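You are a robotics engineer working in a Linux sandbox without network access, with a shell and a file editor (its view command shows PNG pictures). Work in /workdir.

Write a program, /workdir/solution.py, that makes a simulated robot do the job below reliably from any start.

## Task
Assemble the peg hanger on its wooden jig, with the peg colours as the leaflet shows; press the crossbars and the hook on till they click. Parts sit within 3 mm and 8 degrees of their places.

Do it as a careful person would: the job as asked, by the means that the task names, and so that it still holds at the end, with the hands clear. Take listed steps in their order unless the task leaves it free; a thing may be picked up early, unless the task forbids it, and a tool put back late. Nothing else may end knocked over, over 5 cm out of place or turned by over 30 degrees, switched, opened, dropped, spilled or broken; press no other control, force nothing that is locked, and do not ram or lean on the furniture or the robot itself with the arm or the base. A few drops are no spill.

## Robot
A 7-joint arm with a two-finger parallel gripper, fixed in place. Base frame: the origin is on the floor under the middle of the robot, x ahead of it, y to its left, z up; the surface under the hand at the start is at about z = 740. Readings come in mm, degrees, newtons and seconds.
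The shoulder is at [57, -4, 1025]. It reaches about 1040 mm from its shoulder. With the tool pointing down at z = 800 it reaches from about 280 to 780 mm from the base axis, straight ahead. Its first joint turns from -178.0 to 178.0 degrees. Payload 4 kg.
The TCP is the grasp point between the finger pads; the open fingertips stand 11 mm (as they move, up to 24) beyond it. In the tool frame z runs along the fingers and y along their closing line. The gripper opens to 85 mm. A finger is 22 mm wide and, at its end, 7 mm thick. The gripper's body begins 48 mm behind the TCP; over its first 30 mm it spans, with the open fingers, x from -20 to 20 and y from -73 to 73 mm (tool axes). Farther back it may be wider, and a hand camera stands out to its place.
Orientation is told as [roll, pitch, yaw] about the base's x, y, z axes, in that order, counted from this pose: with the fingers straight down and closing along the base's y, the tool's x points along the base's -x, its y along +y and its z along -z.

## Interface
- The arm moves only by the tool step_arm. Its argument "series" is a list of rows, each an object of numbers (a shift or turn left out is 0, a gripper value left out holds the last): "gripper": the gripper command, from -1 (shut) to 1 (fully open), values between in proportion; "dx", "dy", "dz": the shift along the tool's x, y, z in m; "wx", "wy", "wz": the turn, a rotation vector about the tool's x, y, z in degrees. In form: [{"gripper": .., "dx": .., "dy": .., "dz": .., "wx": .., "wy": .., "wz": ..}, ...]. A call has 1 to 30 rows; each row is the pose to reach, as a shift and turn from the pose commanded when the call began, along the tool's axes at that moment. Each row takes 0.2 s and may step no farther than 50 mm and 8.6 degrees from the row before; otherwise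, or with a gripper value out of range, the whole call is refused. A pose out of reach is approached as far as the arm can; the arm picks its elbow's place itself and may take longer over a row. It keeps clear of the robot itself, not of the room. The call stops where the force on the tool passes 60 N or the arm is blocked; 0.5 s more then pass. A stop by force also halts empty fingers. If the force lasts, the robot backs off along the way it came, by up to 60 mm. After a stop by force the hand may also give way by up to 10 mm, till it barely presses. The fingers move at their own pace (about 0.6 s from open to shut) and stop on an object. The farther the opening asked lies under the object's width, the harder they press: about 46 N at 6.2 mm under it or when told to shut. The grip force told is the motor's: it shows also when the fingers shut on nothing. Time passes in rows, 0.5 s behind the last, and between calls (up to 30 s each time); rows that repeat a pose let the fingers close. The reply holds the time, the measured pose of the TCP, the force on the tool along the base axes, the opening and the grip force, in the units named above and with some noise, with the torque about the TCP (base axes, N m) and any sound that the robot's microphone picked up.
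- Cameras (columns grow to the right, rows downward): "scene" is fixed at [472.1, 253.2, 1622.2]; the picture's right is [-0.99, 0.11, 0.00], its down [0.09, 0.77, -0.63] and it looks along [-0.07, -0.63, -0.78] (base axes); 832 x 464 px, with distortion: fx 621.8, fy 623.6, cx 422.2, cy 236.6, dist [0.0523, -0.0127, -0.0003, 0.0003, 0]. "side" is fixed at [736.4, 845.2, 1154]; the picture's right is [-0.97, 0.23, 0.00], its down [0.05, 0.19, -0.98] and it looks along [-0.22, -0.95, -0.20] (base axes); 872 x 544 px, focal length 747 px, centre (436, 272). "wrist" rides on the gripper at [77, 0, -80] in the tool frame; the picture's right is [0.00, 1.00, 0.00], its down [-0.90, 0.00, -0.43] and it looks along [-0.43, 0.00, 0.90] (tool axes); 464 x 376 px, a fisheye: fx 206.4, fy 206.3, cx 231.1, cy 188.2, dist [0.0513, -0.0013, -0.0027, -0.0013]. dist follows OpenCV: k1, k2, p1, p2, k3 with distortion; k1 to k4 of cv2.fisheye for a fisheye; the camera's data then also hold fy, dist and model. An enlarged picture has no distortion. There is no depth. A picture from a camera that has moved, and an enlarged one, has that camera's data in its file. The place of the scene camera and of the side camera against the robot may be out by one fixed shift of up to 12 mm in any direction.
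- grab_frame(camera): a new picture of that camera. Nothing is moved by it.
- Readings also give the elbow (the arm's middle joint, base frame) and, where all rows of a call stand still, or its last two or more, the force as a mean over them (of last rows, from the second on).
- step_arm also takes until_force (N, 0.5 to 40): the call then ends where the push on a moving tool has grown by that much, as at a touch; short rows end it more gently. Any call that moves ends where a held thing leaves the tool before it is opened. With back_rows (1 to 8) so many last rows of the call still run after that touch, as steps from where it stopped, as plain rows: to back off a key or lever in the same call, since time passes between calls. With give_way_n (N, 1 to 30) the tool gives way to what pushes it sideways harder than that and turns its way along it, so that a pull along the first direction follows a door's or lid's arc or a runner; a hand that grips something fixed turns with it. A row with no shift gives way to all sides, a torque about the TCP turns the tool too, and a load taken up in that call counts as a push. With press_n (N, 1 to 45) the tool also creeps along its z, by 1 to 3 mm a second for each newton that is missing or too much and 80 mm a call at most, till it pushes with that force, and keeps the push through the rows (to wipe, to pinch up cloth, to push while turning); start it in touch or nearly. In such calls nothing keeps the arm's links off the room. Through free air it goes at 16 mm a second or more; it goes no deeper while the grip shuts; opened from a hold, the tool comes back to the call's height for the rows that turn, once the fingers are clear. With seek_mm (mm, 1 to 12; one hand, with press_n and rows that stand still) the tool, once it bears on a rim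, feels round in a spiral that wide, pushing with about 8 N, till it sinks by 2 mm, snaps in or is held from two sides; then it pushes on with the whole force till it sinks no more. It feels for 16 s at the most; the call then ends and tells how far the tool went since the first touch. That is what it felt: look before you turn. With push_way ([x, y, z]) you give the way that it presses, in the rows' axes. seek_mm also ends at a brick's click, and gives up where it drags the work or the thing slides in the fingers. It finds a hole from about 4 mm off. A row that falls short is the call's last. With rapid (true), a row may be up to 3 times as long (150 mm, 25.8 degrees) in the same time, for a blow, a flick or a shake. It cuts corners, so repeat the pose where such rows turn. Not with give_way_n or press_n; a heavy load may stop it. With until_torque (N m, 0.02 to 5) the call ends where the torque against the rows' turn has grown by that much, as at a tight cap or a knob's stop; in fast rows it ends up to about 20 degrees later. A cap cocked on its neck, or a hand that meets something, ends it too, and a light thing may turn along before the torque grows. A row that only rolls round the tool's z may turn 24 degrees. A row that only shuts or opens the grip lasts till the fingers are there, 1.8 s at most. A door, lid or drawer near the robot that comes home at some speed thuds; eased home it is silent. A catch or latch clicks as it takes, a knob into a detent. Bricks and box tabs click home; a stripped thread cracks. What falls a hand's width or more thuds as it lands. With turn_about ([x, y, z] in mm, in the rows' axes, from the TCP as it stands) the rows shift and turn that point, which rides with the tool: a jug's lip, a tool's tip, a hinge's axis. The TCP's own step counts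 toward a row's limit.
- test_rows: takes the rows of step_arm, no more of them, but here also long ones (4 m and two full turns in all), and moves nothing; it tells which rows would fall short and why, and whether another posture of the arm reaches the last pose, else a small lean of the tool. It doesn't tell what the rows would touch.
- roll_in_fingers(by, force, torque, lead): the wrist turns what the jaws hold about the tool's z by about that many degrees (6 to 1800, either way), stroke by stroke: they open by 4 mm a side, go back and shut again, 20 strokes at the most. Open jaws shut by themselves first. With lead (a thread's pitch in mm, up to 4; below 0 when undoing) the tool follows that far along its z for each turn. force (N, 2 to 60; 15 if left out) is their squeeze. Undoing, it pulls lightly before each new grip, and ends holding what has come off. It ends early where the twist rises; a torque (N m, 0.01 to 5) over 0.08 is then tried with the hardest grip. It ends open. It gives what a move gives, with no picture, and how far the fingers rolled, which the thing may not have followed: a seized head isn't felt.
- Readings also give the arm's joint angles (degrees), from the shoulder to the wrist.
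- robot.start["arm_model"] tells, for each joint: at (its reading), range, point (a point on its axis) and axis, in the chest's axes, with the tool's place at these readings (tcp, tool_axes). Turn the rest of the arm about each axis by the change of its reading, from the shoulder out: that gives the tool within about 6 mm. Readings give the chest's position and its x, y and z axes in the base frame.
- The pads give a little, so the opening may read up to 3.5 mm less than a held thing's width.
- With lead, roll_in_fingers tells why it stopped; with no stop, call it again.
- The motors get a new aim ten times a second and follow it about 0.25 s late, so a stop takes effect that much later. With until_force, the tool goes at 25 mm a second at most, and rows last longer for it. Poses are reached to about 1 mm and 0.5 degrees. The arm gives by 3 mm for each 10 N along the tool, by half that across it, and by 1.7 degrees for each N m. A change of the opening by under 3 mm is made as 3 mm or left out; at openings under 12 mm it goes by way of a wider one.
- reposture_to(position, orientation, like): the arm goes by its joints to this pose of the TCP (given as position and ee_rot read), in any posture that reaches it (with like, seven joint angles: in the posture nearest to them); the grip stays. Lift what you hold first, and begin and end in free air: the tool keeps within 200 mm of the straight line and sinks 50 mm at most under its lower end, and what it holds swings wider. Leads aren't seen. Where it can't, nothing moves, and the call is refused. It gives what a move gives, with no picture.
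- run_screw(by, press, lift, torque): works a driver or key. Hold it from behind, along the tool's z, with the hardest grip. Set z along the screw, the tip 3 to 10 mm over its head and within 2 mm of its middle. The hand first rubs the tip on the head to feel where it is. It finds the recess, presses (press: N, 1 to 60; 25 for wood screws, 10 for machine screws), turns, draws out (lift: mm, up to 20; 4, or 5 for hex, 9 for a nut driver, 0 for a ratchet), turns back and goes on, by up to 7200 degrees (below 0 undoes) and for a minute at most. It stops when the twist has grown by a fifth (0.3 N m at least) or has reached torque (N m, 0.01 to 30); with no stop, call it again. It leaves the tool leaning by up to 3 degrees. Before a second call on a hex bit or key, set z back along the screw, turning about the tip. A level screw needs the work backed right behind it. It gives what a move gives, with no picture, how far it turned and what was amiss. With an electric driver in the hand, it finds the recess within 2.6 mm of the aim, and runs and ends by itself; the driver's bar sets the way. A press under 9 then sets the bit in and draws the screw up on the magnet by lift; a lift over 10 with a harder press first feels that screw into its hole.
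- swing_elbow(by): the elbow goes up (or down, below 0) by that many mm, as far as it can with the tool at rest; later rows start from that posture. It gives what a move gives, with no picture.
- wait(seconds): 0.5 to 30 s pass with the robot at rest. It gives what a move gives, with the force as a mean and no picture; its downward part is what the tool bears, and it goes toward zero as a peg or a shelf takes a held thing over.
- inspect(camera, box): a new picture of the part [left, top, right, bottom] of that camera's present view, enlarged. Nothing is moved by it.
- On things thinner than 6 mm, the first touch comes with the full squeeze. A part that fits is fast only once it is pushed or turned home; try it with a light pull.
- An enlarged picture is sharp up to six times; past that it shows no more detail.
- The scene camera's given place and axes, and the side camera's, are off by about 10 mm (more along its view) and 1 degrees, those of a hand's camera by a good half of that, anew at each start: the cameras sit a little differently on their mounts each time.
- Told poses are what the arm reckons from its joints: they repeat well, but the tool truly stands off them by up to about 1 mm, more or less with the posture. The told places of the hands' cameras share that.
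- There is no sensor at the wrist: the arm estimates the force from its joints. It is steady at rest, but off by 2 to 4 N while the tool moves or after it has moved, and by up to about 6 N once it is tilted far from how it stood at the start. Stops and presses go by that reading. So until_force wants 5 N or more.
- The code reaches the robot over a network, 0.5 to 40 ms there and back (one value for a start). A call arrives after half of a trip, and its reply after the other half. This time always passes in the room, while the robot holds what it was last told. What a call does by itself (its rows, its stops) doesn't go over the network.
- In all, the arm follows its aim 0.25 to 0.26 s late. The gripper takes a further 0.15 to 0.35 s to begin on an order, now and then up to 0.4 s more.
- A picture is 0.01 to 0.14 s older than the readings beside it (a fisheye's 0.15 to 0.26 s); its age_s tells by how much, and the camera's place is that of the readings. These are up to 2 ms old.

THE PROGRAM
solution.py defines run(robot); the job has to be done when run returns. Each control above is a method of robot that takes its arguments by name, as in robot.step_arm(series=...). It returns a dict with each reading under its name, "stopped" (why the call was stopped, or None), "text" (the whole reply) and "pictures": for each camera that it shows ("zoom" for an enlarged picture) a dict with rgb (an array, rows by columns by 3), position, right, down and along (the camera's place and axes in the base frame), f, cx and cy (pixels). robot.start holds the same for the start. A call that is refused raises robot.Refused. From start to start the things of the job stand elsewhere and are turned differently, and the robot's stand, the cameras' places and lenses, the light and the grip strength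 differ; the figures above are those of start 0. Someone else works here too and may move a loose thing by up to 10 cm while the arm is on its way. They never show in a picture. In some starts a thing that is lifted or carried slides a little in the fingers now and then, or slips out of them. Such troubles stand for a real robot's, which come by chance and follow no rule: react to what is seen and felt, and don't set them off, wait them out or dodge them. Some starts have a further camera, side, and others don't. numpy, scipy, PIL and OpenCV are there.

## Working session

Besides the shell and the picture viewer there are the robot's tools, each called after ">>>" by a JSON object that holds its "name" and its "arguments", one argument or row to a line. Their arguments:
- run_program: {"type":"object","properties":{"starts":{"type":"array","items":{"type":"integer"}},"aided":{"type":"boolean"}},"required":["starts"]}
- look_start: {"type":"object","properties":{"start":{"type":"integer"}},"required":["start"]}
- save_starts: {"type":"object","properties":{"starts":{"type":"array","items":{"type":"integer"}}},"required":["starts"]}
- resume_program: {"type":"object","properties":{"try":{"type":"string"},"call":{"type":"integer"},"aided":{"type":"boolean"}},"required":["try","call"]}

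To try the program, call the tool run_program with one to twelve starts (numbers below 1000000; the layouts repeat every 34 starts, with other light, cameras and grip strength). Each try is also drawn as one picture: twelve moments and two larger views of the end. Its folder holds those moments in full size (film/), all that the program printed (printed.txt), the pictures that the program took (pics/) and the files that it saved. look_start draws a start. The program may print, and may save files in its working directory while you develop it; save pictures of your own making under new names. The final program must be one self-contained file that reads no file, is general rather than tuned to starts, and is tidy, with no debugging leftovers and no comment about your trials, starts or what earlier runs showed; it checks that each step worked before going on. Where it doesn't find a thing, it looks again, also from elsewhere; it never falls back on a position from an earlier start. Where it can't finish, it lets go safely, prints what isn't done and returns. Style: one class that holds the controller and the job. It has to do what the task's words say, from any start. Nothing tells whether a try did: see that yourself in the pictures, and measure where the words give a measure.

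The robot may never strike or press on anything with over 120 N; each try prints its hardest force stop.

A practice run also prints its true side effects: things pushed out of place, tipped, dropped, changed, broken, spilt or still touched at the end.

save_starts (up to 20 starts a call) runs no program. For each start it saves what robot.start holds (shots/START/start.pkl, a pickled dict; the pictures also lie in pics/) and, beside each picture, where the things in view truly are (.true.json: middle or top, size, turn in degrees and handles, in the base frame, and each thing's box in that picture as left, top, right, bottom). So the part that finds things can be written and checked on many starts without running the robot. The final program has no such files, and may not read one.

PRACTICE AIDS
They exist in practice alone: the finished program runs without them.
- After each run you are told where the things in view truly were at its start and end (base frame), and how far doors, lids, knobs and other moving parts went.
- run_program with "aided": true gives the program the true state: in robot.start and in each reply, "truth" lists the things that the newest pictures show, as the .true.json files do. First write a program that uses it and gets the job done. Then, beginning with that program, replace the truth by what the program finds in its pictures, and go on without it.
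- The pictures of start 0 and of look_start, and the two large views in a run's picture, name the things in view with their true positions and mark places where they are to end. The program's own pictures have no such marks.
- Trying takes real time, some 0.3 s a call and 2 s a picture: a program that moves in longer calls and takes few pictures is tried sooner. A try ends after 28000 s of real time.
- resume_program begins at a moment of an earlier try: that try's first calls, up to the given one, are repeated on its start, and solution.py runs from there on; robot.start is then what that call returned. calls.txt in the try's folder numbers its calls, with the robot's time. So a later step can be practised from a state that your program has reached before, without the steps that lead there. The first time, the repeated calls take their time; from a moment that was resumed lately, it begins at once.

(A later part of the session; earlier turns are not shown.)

>>> {"name": "run_program", "arguments": {
  "starts": [408,409,410,411,412,413,414,415]
}}

```text
start 408: the program ran to its end; ended at 1073 s after 561 calls; force stops 0; side effects: none; picture: runs/051_start408/film.png
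truly, at the start (base frame, mm): hanger spine middle [721.0, -228.0, 754.0], turned 172.0 degrees; red peg middle [202.0, -555.0, 779.0], turned -135.0 degrees; red peg middle [202.0, -498.0, 779.0], turned -135.0 degrees; red peg middle [173.0, -640.0, 779.0], turned -135.0 degrees; red peg middle [173.0, -583.0, 779.0], turned -135.0 degrees; yellow peg middle [117.0, -583.0, 779.0], turned -135.0 degrees; yellow peg middle [258.0, -555.0, 779.0], turned -135.0 degrees; yellow peg middle [173.0, -527.0, 779.0], turned -135.0 degrees; yellow peg middle [202.0, -612.0, 779.0], turned -135.0 degrees; blue peg middle [230.0, -583.0, 779.0], turned -135.0 degrees; blue peg middle [145.0, -555.0, 779.0], turned -135.0 degrees; blue peg middle [230.0, -527.0, 779.0], turned -135.0 degrees; blue peg middle [145.0, -612.0, 779.0], turned -135.0 degrees; white crossbar middle [339.0, -333.0, 744.0], turned -34.0 degrees; white crossbar middle [493.0, -238.0, 744.0], turned -155.0 degrees; white crossbar middle [598.0, -254.0, 744.0], turned -135.0 degrees
truly, at the end (base frame, mm): hanger spine middle [396.0, -432.0, 824.0], turned 45.0 degrees; red peg middle [473.0, -402.0, 805.0], turned -137.0 degrees; red peg middle [498.0, -427.0, 805.0], turned -135.0 degrees; red peg middle [402.0, -331.0, 805.0], turned -136.0 degrees; red peg middle [426.0, -356.0, 805.0], turned -136.0 degrees; yellow peg middle [348.0, -384.0, 805.0], turned -135.0 degrees; yellow peg middle [444.0, -480.0, 805.0], turned -135.0 degrees; yellow peg middle [420.0, -455.0, 805.0], turned -138.0 degrees; yellow peg middle [373.0, -408.0, 805.0], turned -135.0 degrees; blue peg middle [367.0, -508.0, 805.0], turned -134.0 degrees; blue peg middle [320.0, -461.0, 805.0], turned -134.0 degrees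; blue peg middle [392.0, -533.0, 805.0], turned -135.0 degrees; blue peg middle [295.0, -437.0, 805.0], turned -135.0 degrees; white crossbar middle [449.0, -379.0, 824.0], turned 45.0 degrees; white crossbar middle [343.0, -485.0, 824.0], turned -135.0 degrees; white crossbar middle [396.0, -432.0, 824.0], turned -135.0 degrees
the arm was stopped on its way (stopped in row 7: the held thing left the tool; the commanded pose is now the measured one)
the fingers met something near the crossbar
the hook is not where it should be
the arm was stopped on its way (stopped in row 4: the held thing left the tool; the commanded pose is now the measured one)
The hanger is assembled.
calls 561 cpu 139 clock 1073.0

start 409: the program ran to its end; ended at 1010 s after 583 calls; force stops 0; side effects: none; picture: runs/051_start409/film.png
truly, at the start (base frame, mm): hanger spine middle [742.0, -298.0, 754.0], turned 121.0 degrees; red peg middle [237.0, -590.0, 779.0], turned -135.0 degrees; red peg middle [237.0, -534.0, 779.0], turned -135.0 degrees; red peg middle [209.0, -675.0, 779.0], turned -135.0 degrees; red peg middle [209.0, -619.0, 779.0], turned -135.0 degrees; yellow peg middle [152.0, -619.0, 779.0], turned -135.0 degrees; yellow peg middle [294.0, -590.0, 779.0], turned -135.0 degrees; yellow peg middle [209.0, -562.0, 779.0], turned -135.0 degrees; yellow peg middle [237.0, -647.0, 779.0], turned -135.0 degrees; blue peg middle [265.0, -619.0, 779.0], turned -135.0 degrees; blue peg middle [181.0, -590.0, 779.0], turned -135.0 degrees; blue peg middle [265.0, -562.0, 779.0], turned -135.0 degrees; blue peg middle [181.0, -647.0, 779.0], turned -135.0 degrees; white crossbar middle [520.0, -355.0, 744.0], turned -132.0 degrees; white crossbar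 middle [559.0, -289.0, 744.0], turned -118.0 degrees; white crossbar middle [586.0, -235.0, 744.0], turned -136.0 degrees
truly, at the end (base frame, mm): hanger spine middle [468.0, -531.0, 823.0], turned 147.0 degrees; red peg middle [545.0, -278.0, 773.0], turned -134.0 degrees; red peg middle [456.0, -442.0, 776.0], turned -33.0 degrees; red peg middle [209.0, -675.0, 779.0], turned -135.0 degrees; red peg middle [209.0, -619.0, 779.0], turned -135.0 degrees; yellow peg middle [152.0, -619.0, 779.0], turned -135.0 degrees; yellow peg middle [294.0, -590.0, 779.0], turned -135.0 degrees; yellow peg middle [209.0, -562.0, 779.0], turned -135.0 degrees; yellow peg middle [237.0, -647.0, 779.0], turned -135.0 degrees; blue peg middle [265.0, -619.0, 779.0], turned -135.0 degrees; blue peg middle [181.0, -590.0, 779.0], turned -135.0 degrees; blue peg middle [265.0, -562.0, 779.0], turned -135.0 degrees; blue peg middle [181.0, -647.0, 779.0], turned -135.0 degrees; white crossbar middle [415.0, -496.0, 782.0], turned -33.0 degrees; white crossbar middle [468.0, -531.0, 823.0], turned -33.0 degrees; white crossbar middle [521.0, -566.0, 863.0], turned -33.0 degrees
the fingers have missed the hook
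the fingers have missed the hook
TESTDROP spine [92 -13 131]
the arm was stopped on its way (test)
TESTDROP crossbar [273 54 114]
the arm was stopped on its way (test)
the crossbar is not where it should be
the hanger is not to be seen
the hanger is not to be seen
the hanger is not to be seen
the hanger is not to be seen
the hanger is not to be seen
the hanger is not to be seen
the hanger is not to be seen
the hanger is not to be seen
the hanger is not to be seen
the hanger is not to be seen
the hanger is not to be seen
Not done: red peg, red peg, red peg, yellow peg, yellow peg, yellow peg, yellow peg, blue peg, blue peg, blue peg, blue peg, hook
calls 583 cpu 227 clock 1010.1

start 410: the program ran to its end; ended at 82 s after 41 calls; force stops 0; side effects: none; picture: runs/051_start410/film.png
truly, at the start (base frame, mm): hanger spine middle [653.0, -160.0, 754.0], turned -18.0 degrees; red peg middle [237.0, -590.0, 779.0], turned -135.0 degrees; red peg middle [237.0, -534.0, 779.0], turned -135.0 degrees; red peg middle [209.0, -675.0, 779.0], turned -135.0 degrees; red peg middle [209.0, -619.0, 779.0], turned -135.0 degrees; yellow peg middle [152.0, -619.0, 779.0], turned -135.0 degrees; yellow peg middle [293.0, -590.0, 779.0], turned -135.0 degrees; yellow peg middle [209.0, -562.0, 779.0], turned -135.0 degrees; yellow peg middle [237.0, -647.0, 779.0], turned -135.0 degrees; blue peg middle [265.0, -619.0, 779.0], turned -135.0 degrees; blue peg middle [180.0, -590.0, 779.0], turned -135.0 degrees; blue peg middle [265.0, -562.0, 779.0], turned -135.0 degrees; blue peg middle [180.0, -647.0, 779.0], turned -135.0 degrees; white crossbar middle [441.0, -284.0, 744.0], turned -52.0 degrees; white crossbar middle [577.0, -321.0, 744.0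], turned -136.0 degrees; white crossbar middle [602.0, -257.0, 744.0], turned -123.0 degrees
truly, at the end (base frame, mm): hanger spine middle [653.0, -160.0, 754.0], turned -18.0 degrees; red peg middle [237.0, -590.0, 779.0], turned -135.0 degrees; red peg middle [237.0, -534.0, 779.0], turned -135.0 degrees; red peg middle [209.0, -675.0, 779.0], turned -135.0 degrees; red peg middle [209.0, -619.0, 779.0], turned -135.0 degrees; yellow peg middle [152.0, -619.0, 779.0], turned -135.0 degrees; yellow peg middle [293.0, -590.0, 779.0], turned -135.0 degrees; yellow peg middle [209.0, -562.0, 779.0], turned -135.0 degrees; yellow peg middle [237.0, -647.0, 779.0], turned -135.0 degrees; blue peg middle [265.0, -619.0, 779.0], turned -135.0 degrees; blue peg middle [180.0, -590.0, 779.0], turned -135.0 degrees; blue peg middle [265.0, -562.0, 779.0], turned -135.0 degrees; blue peg middle [180.0, -647.0, 779.0], turned -135.0 degrees; white crossbar middle [441.0, -284.0, 744.0], turned -52.0 degrees; white crossbar middle [577.0, -321.0, 744.0], turned -136.0 degrees; white crossbar middle [602.0, -257.0, 744.0], turned -123.0 degrees
Not done: the whole hanger (the jig is not to be seen)
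calls 41 cpu 2 clock 82.0

start 411: the program ran to its end; ended at 947 s after 509 calls; force stops 0; side effects: none; picture: runs/051_start411/film.png
truly, at the start (base frame, mm): hanger spine middle [809.0, -162.0, 754.0], turned 124.0 degrees; red peg middle [343.0, -484.0, 779.0], turned -135.0 degrees; red peg middle [343.0, -428.0, 779.0], turned -135.0 degrees; red peg middle [315.0, -569.0, 779.0], turned -135.0 degrees; red peg middle [315.0, -513.0, 779.0], turned -135.0 degrees; yellow peg middle [258.0, -513.0, 779.0], turned -135.0 degrees; yellow peg middle [400.0, -484.0, 779.0], turned -135.0 degrees; yellow peg middle [315.0, -456.0, 779.0], turned -135.0 degrees; yellow peg middle [343.0, -541.0, 779.0], turned -135.0 degrees; blue peg middle [371.0, -513.0, 779.0], turned -135.0 degrees; blue peg middle [286.0, -484.0, 779.0], turned -135.0 degrees; blue peg middle [371.0, -456.0, 779.0], turned -135.0 degrees; blue peg middle [286.0, -541.0, 779.0], turned -135.0 degrees; white crossbar middle [616.0, -201.0, 744.0], turned 37.0 degrees; white crossbar middle [690.0, -185.0, 744.0], turned -138.0 degrees; white crossbar middle [778.0, -218.0, 744.0], turned -135.0 degrees
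truly, at the end (base frame, mm): hanger spine middle [538.0, -361.0, 824.0], turned 45.0 degrees; red peg middle [614.0, -331.0, 805.0], turned -135.0 degrees; red peg middle [639.0, -356.0, 805.0], turned -135.0 degrees; red peg middle [543.0, -259.0, 805.0], turned -135.0 degrees; red peg middle [568.0, -284.0, 805.0], turned -134.0 degrees; yellow peg middle [490.0, -312.0, 805.0], turned -134.0 degrees; yellow peg middle [586.0, -409.0, 805.0], turned -134.0 degrees; yellow peg middle [561.0, -384.0, 805.0], turned -135.0 degrees; yellow peg middle [515.0, -337.0, 805.0], turned -135.0 degrees; blue peg middle [508.0, -437.0, 805.0], turned -135.0 degrees; blue peg middle [462.0, -391.0, 805.0], turned -134.0 degrees; blue peg middle [534.0, -461.0, 805.0], turned -135.0 degrees; blue peg middle [437.0, -365.0, 805.0], turned -135.0 degrees; white crossbar middle [591.0, -308.0, 824.0], turned 45.0 degrees; white crossbar middle [485.0, -414.0, 824.0], turned -135.0 degrees; white crossbar middle [538.0, -361.0, 824.0], turned -135.0 degrees
TESTDROP crossbar [154 10 114]
the arm was stopped on its way (test)
TESTDROP hook [210 61 114]
the arm was stopped on its way (test)
The hanger is assembled.
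calls 509 cpu 101 clock 947.0

start 412: the program ran to its end; ended at 1195 s after 642 calls; force stops 0; side effects: none; picture: runs/051_start412/film.png
truly, at the start (base frame, mm): hanger spine middle [803.0, -317.0, 754.0], turned 132.0 degrees; red peg middle [308.0, -590.0, 779.0], turned -135.0 degrees; red peg middle [308.0, -534.0, 779.0], turned -135.0 degrees; red peg middle [280.0, -675.0, 779.0], turned -135.0 degrees; red peg middle [280.0, -619.0, 779.0], turned -135.0 degrees; yellow peg middle [223.0, -619.0, 779.0], turned -135.0 degrees; yellow peg middle [364.0, -590.0, 779.0], turned -135.0 degrees; yellow peg middle [280.0, -562.0, 779.0], turned -135.0 degrees; yellow peg middle [308.0, -647.0, 779.0], turned -135.0 degrees; blue peg middle [336.0, -619.0, 779.0], turned -135.0 degrees; blue peg middle [251.0, -590.0, 779.0], turned -135.0 degrees; blue peg middle [336.0, -562.0, 779.0], turned -135.0 degrees; blue peg middle [251.0, -647.0, 779.0], turned -135.0 degrees; white crossbar middle [411.0, -371.0, 744.0], turned -40.0 degrees; white crossbar middle [562.0, -308.0, 744.0], turned -134.0 degrees; white crossbar middle [609.0, -265.0, 744.0], turned -118.0 degrees
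truly, at the end (base frame, mm): hanger spine middle [503.0, -467.0, 824.0], turned 45.0 degrees; red peg middle [579.0, -437.0, 805.0], turned -135.0 degrees; red peg middle [604.0, -462.0, 805.0], turned -135.0 degrees; red peg middle [508.0, -366.0, 805.0], turned -133.0 degrees; red peg middle [532.0, -390.0, 805.0], turned -135.0 degrees; yellow peg middle [480.0, -443.0, 805.0], turned -135.0 degrees; yellow peg middle [551.0, -515.0, 805.0], turned -135.0 degrees; yellow peg middle [526.0, -490.0, 805.0], turned -135.0 degrees; yellow peg middle [455.0, -418.0, 805.0], turned -135.0 degrees; blue peg middle [473.0, -543.0, 805.0], turned 47.0 degrees; blue peg middle [426.0, -497.0, 805.0], turned -135.0 degrees; blue peg middle [498.0, -568.0, 805.0], turned -135.0 degrees; blue peg middle [402.0, -472.0, 805.0], turned -134.0 degrees; white crossbar middle [556.0, -414.0, 824.0], turned -135.0 degrees; white crossbar middle [450.0, -520.0, 824.0], turned -135.0 degrees; white crossbar middle [503.0, -467.0, 824.0], turned -135.0 degrees
the fingers have missed the hook
TESTDROP spine [293 -37 136]
the arm was stopped on its way (test)
TESTDROP crossbar [128 47 115]
the arm was stopped on its way (test)
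the fingers have missed the crossbar
the crossbar does not click with this face up
The hanger is assembled.
calls 642 cpu 185 clock 1195.1

start 413: the program ran to its end; ended at 1079 s after 604 calls; force stops 0; side effects: none; picture: runs/051_start413/film.png
truly, at the start (base frame, mm): hanger spine middle [655.0, -220.0, 754.0], turned -42.0 degrees; red peg middle [237.0, -590.0, 779.0], turned -135.0 degrees; red peg middle [237.0, -534.0, 779.0], turned -135.0 degrees; red peg middle [209.0, -675.0, 779.0], turned -135.0 degrees; red peg middle [209.0, -619.0, 779.0], turned -135.0 degrees; yellow peg middle [152.0, -619.0, 779.0], turned -135.0 degrees; yellow peg middle [293.0, -590.0, 779.0], turned -135.0 degrees; yellow peg middle [209.0, -562.0, 779.0], turned -135.0 degrees; yellow peg middle [237.0, -647.0, 779.0], turned -135.0 degrees; blue peg middle [265.0, -619.0, 779.0], turned -135.0 degrees; blue peg middle [180.0, -590.0, 779.0], turned -135.0 degrees; blue peg middle [265.0, -562.0, 779.0], turned -135.0 degrees; blue peg middle [180.0, -647.0, 779.0], turned -135.0 degrees; white crossbar middle [523.0, -334.0, 744.0], turned -146.0 degrees; white crossbar middle [586.0, -292.0, 744.0], turned -134.0 degrees; white crossbar middle [620.0, -265.0, 744.0], turned -137.0 degrees
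truly, at the end (base frame, mm): hanger spine middle [432.0, -467.0, 824.0], turned -135.0 degrees; red peg middle [508.0, -437.0, 805.0], turned -135.0 degrees; red peg middle [533.0, -462.0, 805.0], turned -135.0 degrees; red peg middle [437.0, -367.0, 805.0], turned -134.0 degrees; red peg middle [461.0, -391.0, 805.0], turned -135.0 degrees; yellow peg middle [384.0, -419.0, 805.0], turned -135.0 degrees; yellow peg middle [480.0, -515.0, 805.0], turned -135.0 degrees; yellow peg middle [455.0, -490.0, 805.0], turned -135.0 degrees; yellow peg middle [408.0, -444.0, 805.0], turned -135.0 degrees; blue peg middle [402.0, -543.0, 805.0], turned -135.0 degrees; blue peg middle [355.0, -497.0, 805.0], turned -135.0 degrees; blue peg middle [427.0, -568.0, 805.0], turned -135.0 degrees; blue peg middle [330.0, -472.0, 805.0], turned -136.0 degrees; white crossbar middle [485.0, -414.0, 824.0], turned -135.0 degrees; white crossbar middle [432.0, -467.0, 824.0], turned -135.0 degrees; white crossbar middle [379.0, -520.0, 824.0], turned 45.0 degrees
TESTDROP spine [261 14 110]
the arm was stopped on its way (test)
the arm was stopped on its way (stopped in row 1: the held thing left the tool; the commanded pose is now the measured one)
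TESTDROP crossbar [237 9 114]
the arm was stopped on its way (test)
the spine is not where it should be
TESTDROP crossbar [199 51 114]
the arm was stopped on its way (test)
The hanger is assembled.
calls 604 cpu 106 clock 1079.0

start 414: the program ran to its end; ended at 1181 s after 670 calls; force stops 0; side effects: none; picture: runs/051_start414/film.png
truly, at the start (base frame, mm): hanger spine middle [747.0, -115.0, 754.0], turned 119.0 degrees; red peg middle [272.0, -484.0, 779.0], turned -135.0 degrees; red peg middle [272.0, -428.0, 779.0], turned -135.0 degrees; red peg middle [244.0, -569.0, 779.0], turned -135.0 degrees; red peg middle [244.0, -513.0, 779.0], turned -135.0 degrees; yellow peg middle [188.0, -513.0, 779.0], turned -135.0 degrees; yellow peg middle [329.0, -484.0, 779.0], turned -135.0 degrees; yellow peg middle [244.0, -456.0, 779.0], turned -135.0 degrees; yellow peg middle [272.0, -541.0, 779.0], turned -135.0 degrees; blue peg middle [301.0, -513.0, 779.0], turned -135.0 degrees; blue peg middle [216.0, -484.0, 779.0], turned -135.0 degrees; blue peg middle [301.0, -456.0, 779.0], turned -135.0 degrees; blue peg middle [216.0, -541.0, 779.0], turned -135.0 degrees; white crossbar middle [371.0, -300.0, 744.0], turned -30.0 degrees; white crossbar middle [578.0, -217.0, 744.0], turned 85.0 degrees; white crossbar middle [661.0, -166.0, 744.0], turned -135.0 degrees
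truly, at the end (base frame, mm): hanger spine middle [467.0, -361.0, 824.0], turned 45.0 degrees; red peg middle [544.0, -331.0, 805.0], turned -135.0 degrees; red peg middle [568.0, -356.0, 805.0], turned -135.0 degrees; red peg middle [472.0, -260.0, 805.0], turned -137.0 degrees; red peg middle [497.0, -284.0, 805.0], turned -135.0 degrees; yellow peg middle [420.0, -313.0, 805.0], turned -135.0 degrees; yellow peg middle [515.0, -409.0, 805.0], turned -135.0 degrees; yellow peg middle [490.0, -384.0, 805.0], turned -135.0 degrees; yellow peg middle [444.0, -338.0, 805.0], turned -136.0 degrees; blue peg middle [438.0, -437.0, 805.0], turned -135.0 degrees; blue peg middle [391.0, -391.0, 805.0], turned -135.0 degrees; blue peg middle [463.0, -461.0, 805.0], turned -135.0 degrees; blue peg middle [366.0, -366.0, 805.0], turned -135.0 degrees; white crossbar middle [467.0, -361.0, 824.0], turned 45.0 degrees; white crossbar middle [520.0, -308.0, 824.0], turned 45.0 degrees; white crossbar middle [414.0, -414.0, 824.0], turned -135.0 degrees
TESTDROP spine [373 -24 110]
the arm was stopped on its way (test)
TESTDROP crossbar [135 13 115]
the arm was stopped on its way (test)
the fingers met something near the crossbar
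TESTDROP crossbar [120 -0 114]
the arm was stopped on its way (test)
the crossbar does not click with this face up
The hanger is assembled.
calls 670 cpu 134 clock 1180.5

start 415: the program ran to its end; ended at 1023 s after 556 calls; force stops 0; side effects: none; picture: runs/051_start415/film.png
truly, at the start (base frame, mm): hanger spine middle [632.0, -194.0, 754.0], turned -43.0 degrees; red peg middle [202.0, -555.0, 779.0], turned -135.0 degrees; red peg middle [202.0, -499.0, 779.0], turned -135.0 degrees; red peg middle [173.0, -640.0, 779.0], turned -135.0 degrees; red peg middle [173.0, -583.0, 779.0], turned -135.0 degrees; yellow peg middle [117.0, -583.0, 779.0], turned -135.0 degrees; yellow peg middle [258.0, -555.0, 779.0], turned -135.0 degrees; yellow peg middle [173.0, -527.0, 779.0], turned -135.0 degrees; yellow peg middle [202.0, -612.0, 779.0], turned -135.0 degrees; blue peg middle [230.0, -583.0, 779.0], turned -135.0 degrees; blue peg middle [145.0, -555.0, 779.0], turned -135.0 degrees; blue peg middle [230.0, -527.0, 779.0], turned -135.0 degrees; blue peg middle [145.0, -612.0, 779.0], turned -135.0 degrees; white crossbar middle [515.0, -310.0, 744.0], turned -114.0 degrees; white crossbar middle [435.0, -213.0, 744.0], turned -53.0 degrees; white crossbar middle [597.0, -241.0, 744.0], turned -127.0 degrees
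truly, at the end (base frame, mm): hanger spine middle [396.0, -432.0, 824.0], turned -135.0 degrees; red peg middle [473.0, -402.0, 805.0], turned -135.0 degrees; red peg middle [497.0, -427.0, 805.0], turned -135.0 degrees; red peg middle [401.0, -331.0, 805.0], turned -135.0 degrees; red peg middle [426.0, -355.0, 805.0], turned -135.0 degrees; yellow peg middle [348.0, -383.0, 805.0], turned -138.0 degrees; yellow peg middle [445.0, -480.0, 805.0], turned -135.0 degrees; yellow peg middle [419.0, -455.0, 805.0], turned -136.0 degrees; yellow peg middle [373.0, -408.0, 805.0], turned -135.0 degrees; blue peg middle [367.0, -508.0, 805.0], turned -135.0 degrees; blue peg middle [320.0, -462.0, 805.0], turned -135.0 degrees; blue peg middle [391.0, -533.0, 805.0], turned -135.0 degrees; blue peg middle [295.0, -437.0, 805.0], turned -136.0 degrees; white crossbar middle [449.0, -379.0, 824.0], turned -135.0 degrees; white crossbar middle [343.0, -485.0, 824.0], turned -135.0 degrees; white crossbar middle [396.0, -432.0, 824.0], turned -135.0 degrees
TESTDROP spine [191 1 110]
the arm was stopped on its way (test)
TESTDROP crossbar [146 1 114]
the arm was stopped on its way (test)
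the arm was stopped on its way (stopped in row 3: the held thing left the tool; the commanded pose is now the measured one)
TESTDROP crossbar [277 -8 114]
the arm was stopped on its way (test)
The hanger is assembled.
calls 556 cpu 123 clock 1023.0
```

```bash
cd /workdir && ls runs | tail -20 && ls runs/051_start410 runs/051_start410/pics | head -60 && cat runs/051_start410/printed.txt | head -50 && cat dev/off.py
```

```text
046_start400
046_start401
046_start402
046_start403
046_start404
046_start405
046_start406
046_start407
047_start403
048_start401
049_start401
050_start401
051_start408
051_start409
051_start410
051_start411
051_start412
051_start413
051_start414
051_start415
runs/051_start410:
calls.txt
film
film.png
log.txt
pics
printed.txt
rec.pkl
solution.py

runs/051_start410/pics:
000_scene.json
000_scene.png
000_side.json
000_side.png
000_wrist.json
000_wrist.png
004_zoom.json
004_zoom.png
006_zoom.json
006_zoom.png
009_zoom.json
009_zoom.png
011_zoom.json
011_zoom.png
014_zoom.json
014_zoom.png
016_zoom.json
016_zoom.png
019_zoom.json
019_zoom.png
021_zoom.json
021_zoom.png
025_zoom.json
025_zoom.png
027_zoom.json
027_zoom.png
030_zoom.json
030_zoom.png
032_zoom.json
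032_zoom.png
035_zoom.json
035_zoom.png
037_zoom.json
037_zoom.png
040_zoom.json
040_zoom.png
043_zoom.json
043_zoom.png
045_zoom.json
045_zoom.png
048_zoom.json
048_zoom.png
051_zoom.json
051_zoom.png
Not done: the whole hanger (the jig is not to be seen)
calls 41 cpu 2 clock 82.0
import sys,pickle,glob,time,json,os
exec(compile(''.join(open(f).read() for f in sorted(glob.glob('src/*.py'))),'src','exec'))
np.set_printoptions(suppress=True,linewidth=200,precision=2)
sys.path.insert(0,'dev'); from geo import tile
def job_of(run):
    s=int(run.split('start')[1])%34
    j=Assembler(SimpleNamespace(start=pickle.load(open(f'shots/{s}/start.pkl','rb'))))
    j.origin,j.mount,j.shoulder,V,j.tool=pickle.load(open(f'{run}/survey.pkl','rb'))
    for v in V: v.rgb=v.rgb.astype(np.float32)
    j.fixtures['jig']=JIG_BOXES
    return j,V
def overlay(j,kind,m,v,screens=NO_BOXES,im=None):
    if im is None: im=v.rgb[:,:,::-1].clip(0,255).astype(np.uint8).copy()
    p,s,n=j.outline(kind,m,v,screens)
    if len(s):
        o,g=j.edges(v,kind.colour,s,n,3)
        for (x,y),gg in zip(s,g&(abs(o)<1.5)): cv2.circle(im,(int(round(x)),int(round(y))),0 if gg else 1,(0,255,0) if gg else (255,0,255),-1)
    return im
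def records(run):
    out=[]
    with open(f'{run}/rec.pkl','rb') as f:
        while True:
            try: out.append(pickle.load(f))
            except EOFError: return out
def toolpose(t):
    m=pose(t['position']); m[:3,:3]=Rotation.from_euler('xyz',t['ee_rot'],degrees=True).as_matrix(); return m@TOOL_DOWN
def fits_of(run):
    out={}
    with open(glob.glob(f'runs/{run}*')[0]+'/fits.pkl','rb') as f:
        while True:
            try: n,name,guess,v,bal,spread,screens,reach,axes,mount=pickle.load(f)
            except EOFError: return out
            v=SimpleNamespace(**v); v.rgb=cv2.imdecode(v.rgb,1)*bal
            out[n]=SimpleNamespace(name=name,guess=guess,view=v,spread=spread,screens=screens,reach=reach,axes=axes,mount=mount)
def blank():
    return Assembler(SimpleNamespace(start=pickle.load(open('shots/0/start.pkl','rb'))))
def replay(run):
    """job with the run's world, and a function giving the view of an inspect call"""
    d=glob.glob(f'runs/{run}*')[0]; W=pickle.load(open(d+'/world.pkl','rb')); j=blank(); j.origin,j.mount,j.shoulder=W[5:]
    j.table,j.leaflet,j.rack,j.fixtures,T=W[:5]; j.things=[Thing(PARTS[n][0],m,RESTING) for n,m in T]; R=records(d)
    first=next(o for n,k,o in R if n=='inspect'); j.balance=white_balance(cv2.imdecode(first['pictures']['zoom']['rgb'],1).astype(np.float32))
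    def view(n):
        assert R[n][0]=='inspect',R[n][0]
        j.note(next(o for nm,k,o in R[n::-1] if nm!='inspect')); p=R[n][2]['pictures']['zoom']
        return j.view_of(dict(p,rgb=cv2.imdecode(p['rgb'],1)))
    return j,view,R
def load_snap(path):
    ns=dict(globals()); exec(open('dev/debug.py').read().split('class Dev(')[0],ns)
    j=blank(); vars(j).update(ns['Unpk'](open(path,'rb')).load()); R=records(os.path.dirname(path))
    def view(n):
        assert R[n][0]=='inspect',R[n][0]
        j.note(next(o for nm,k,o in R[n::-1] if nm!='inspect')); p=R[n][2]['pictures']['zoom']
        return j.view_of(dict(p,rgb=cv2.imdecode(p['rgb'],1)))
    return j,view,R
def brief(t): return f'{t.kind.name} {apply(t.pose,t.kind.middle).round()} z{t.pose[:3,2].round(1)} y{t.pose[:3,1].round(1)} {"R" if t.spread is RESTING else "L"}'
```

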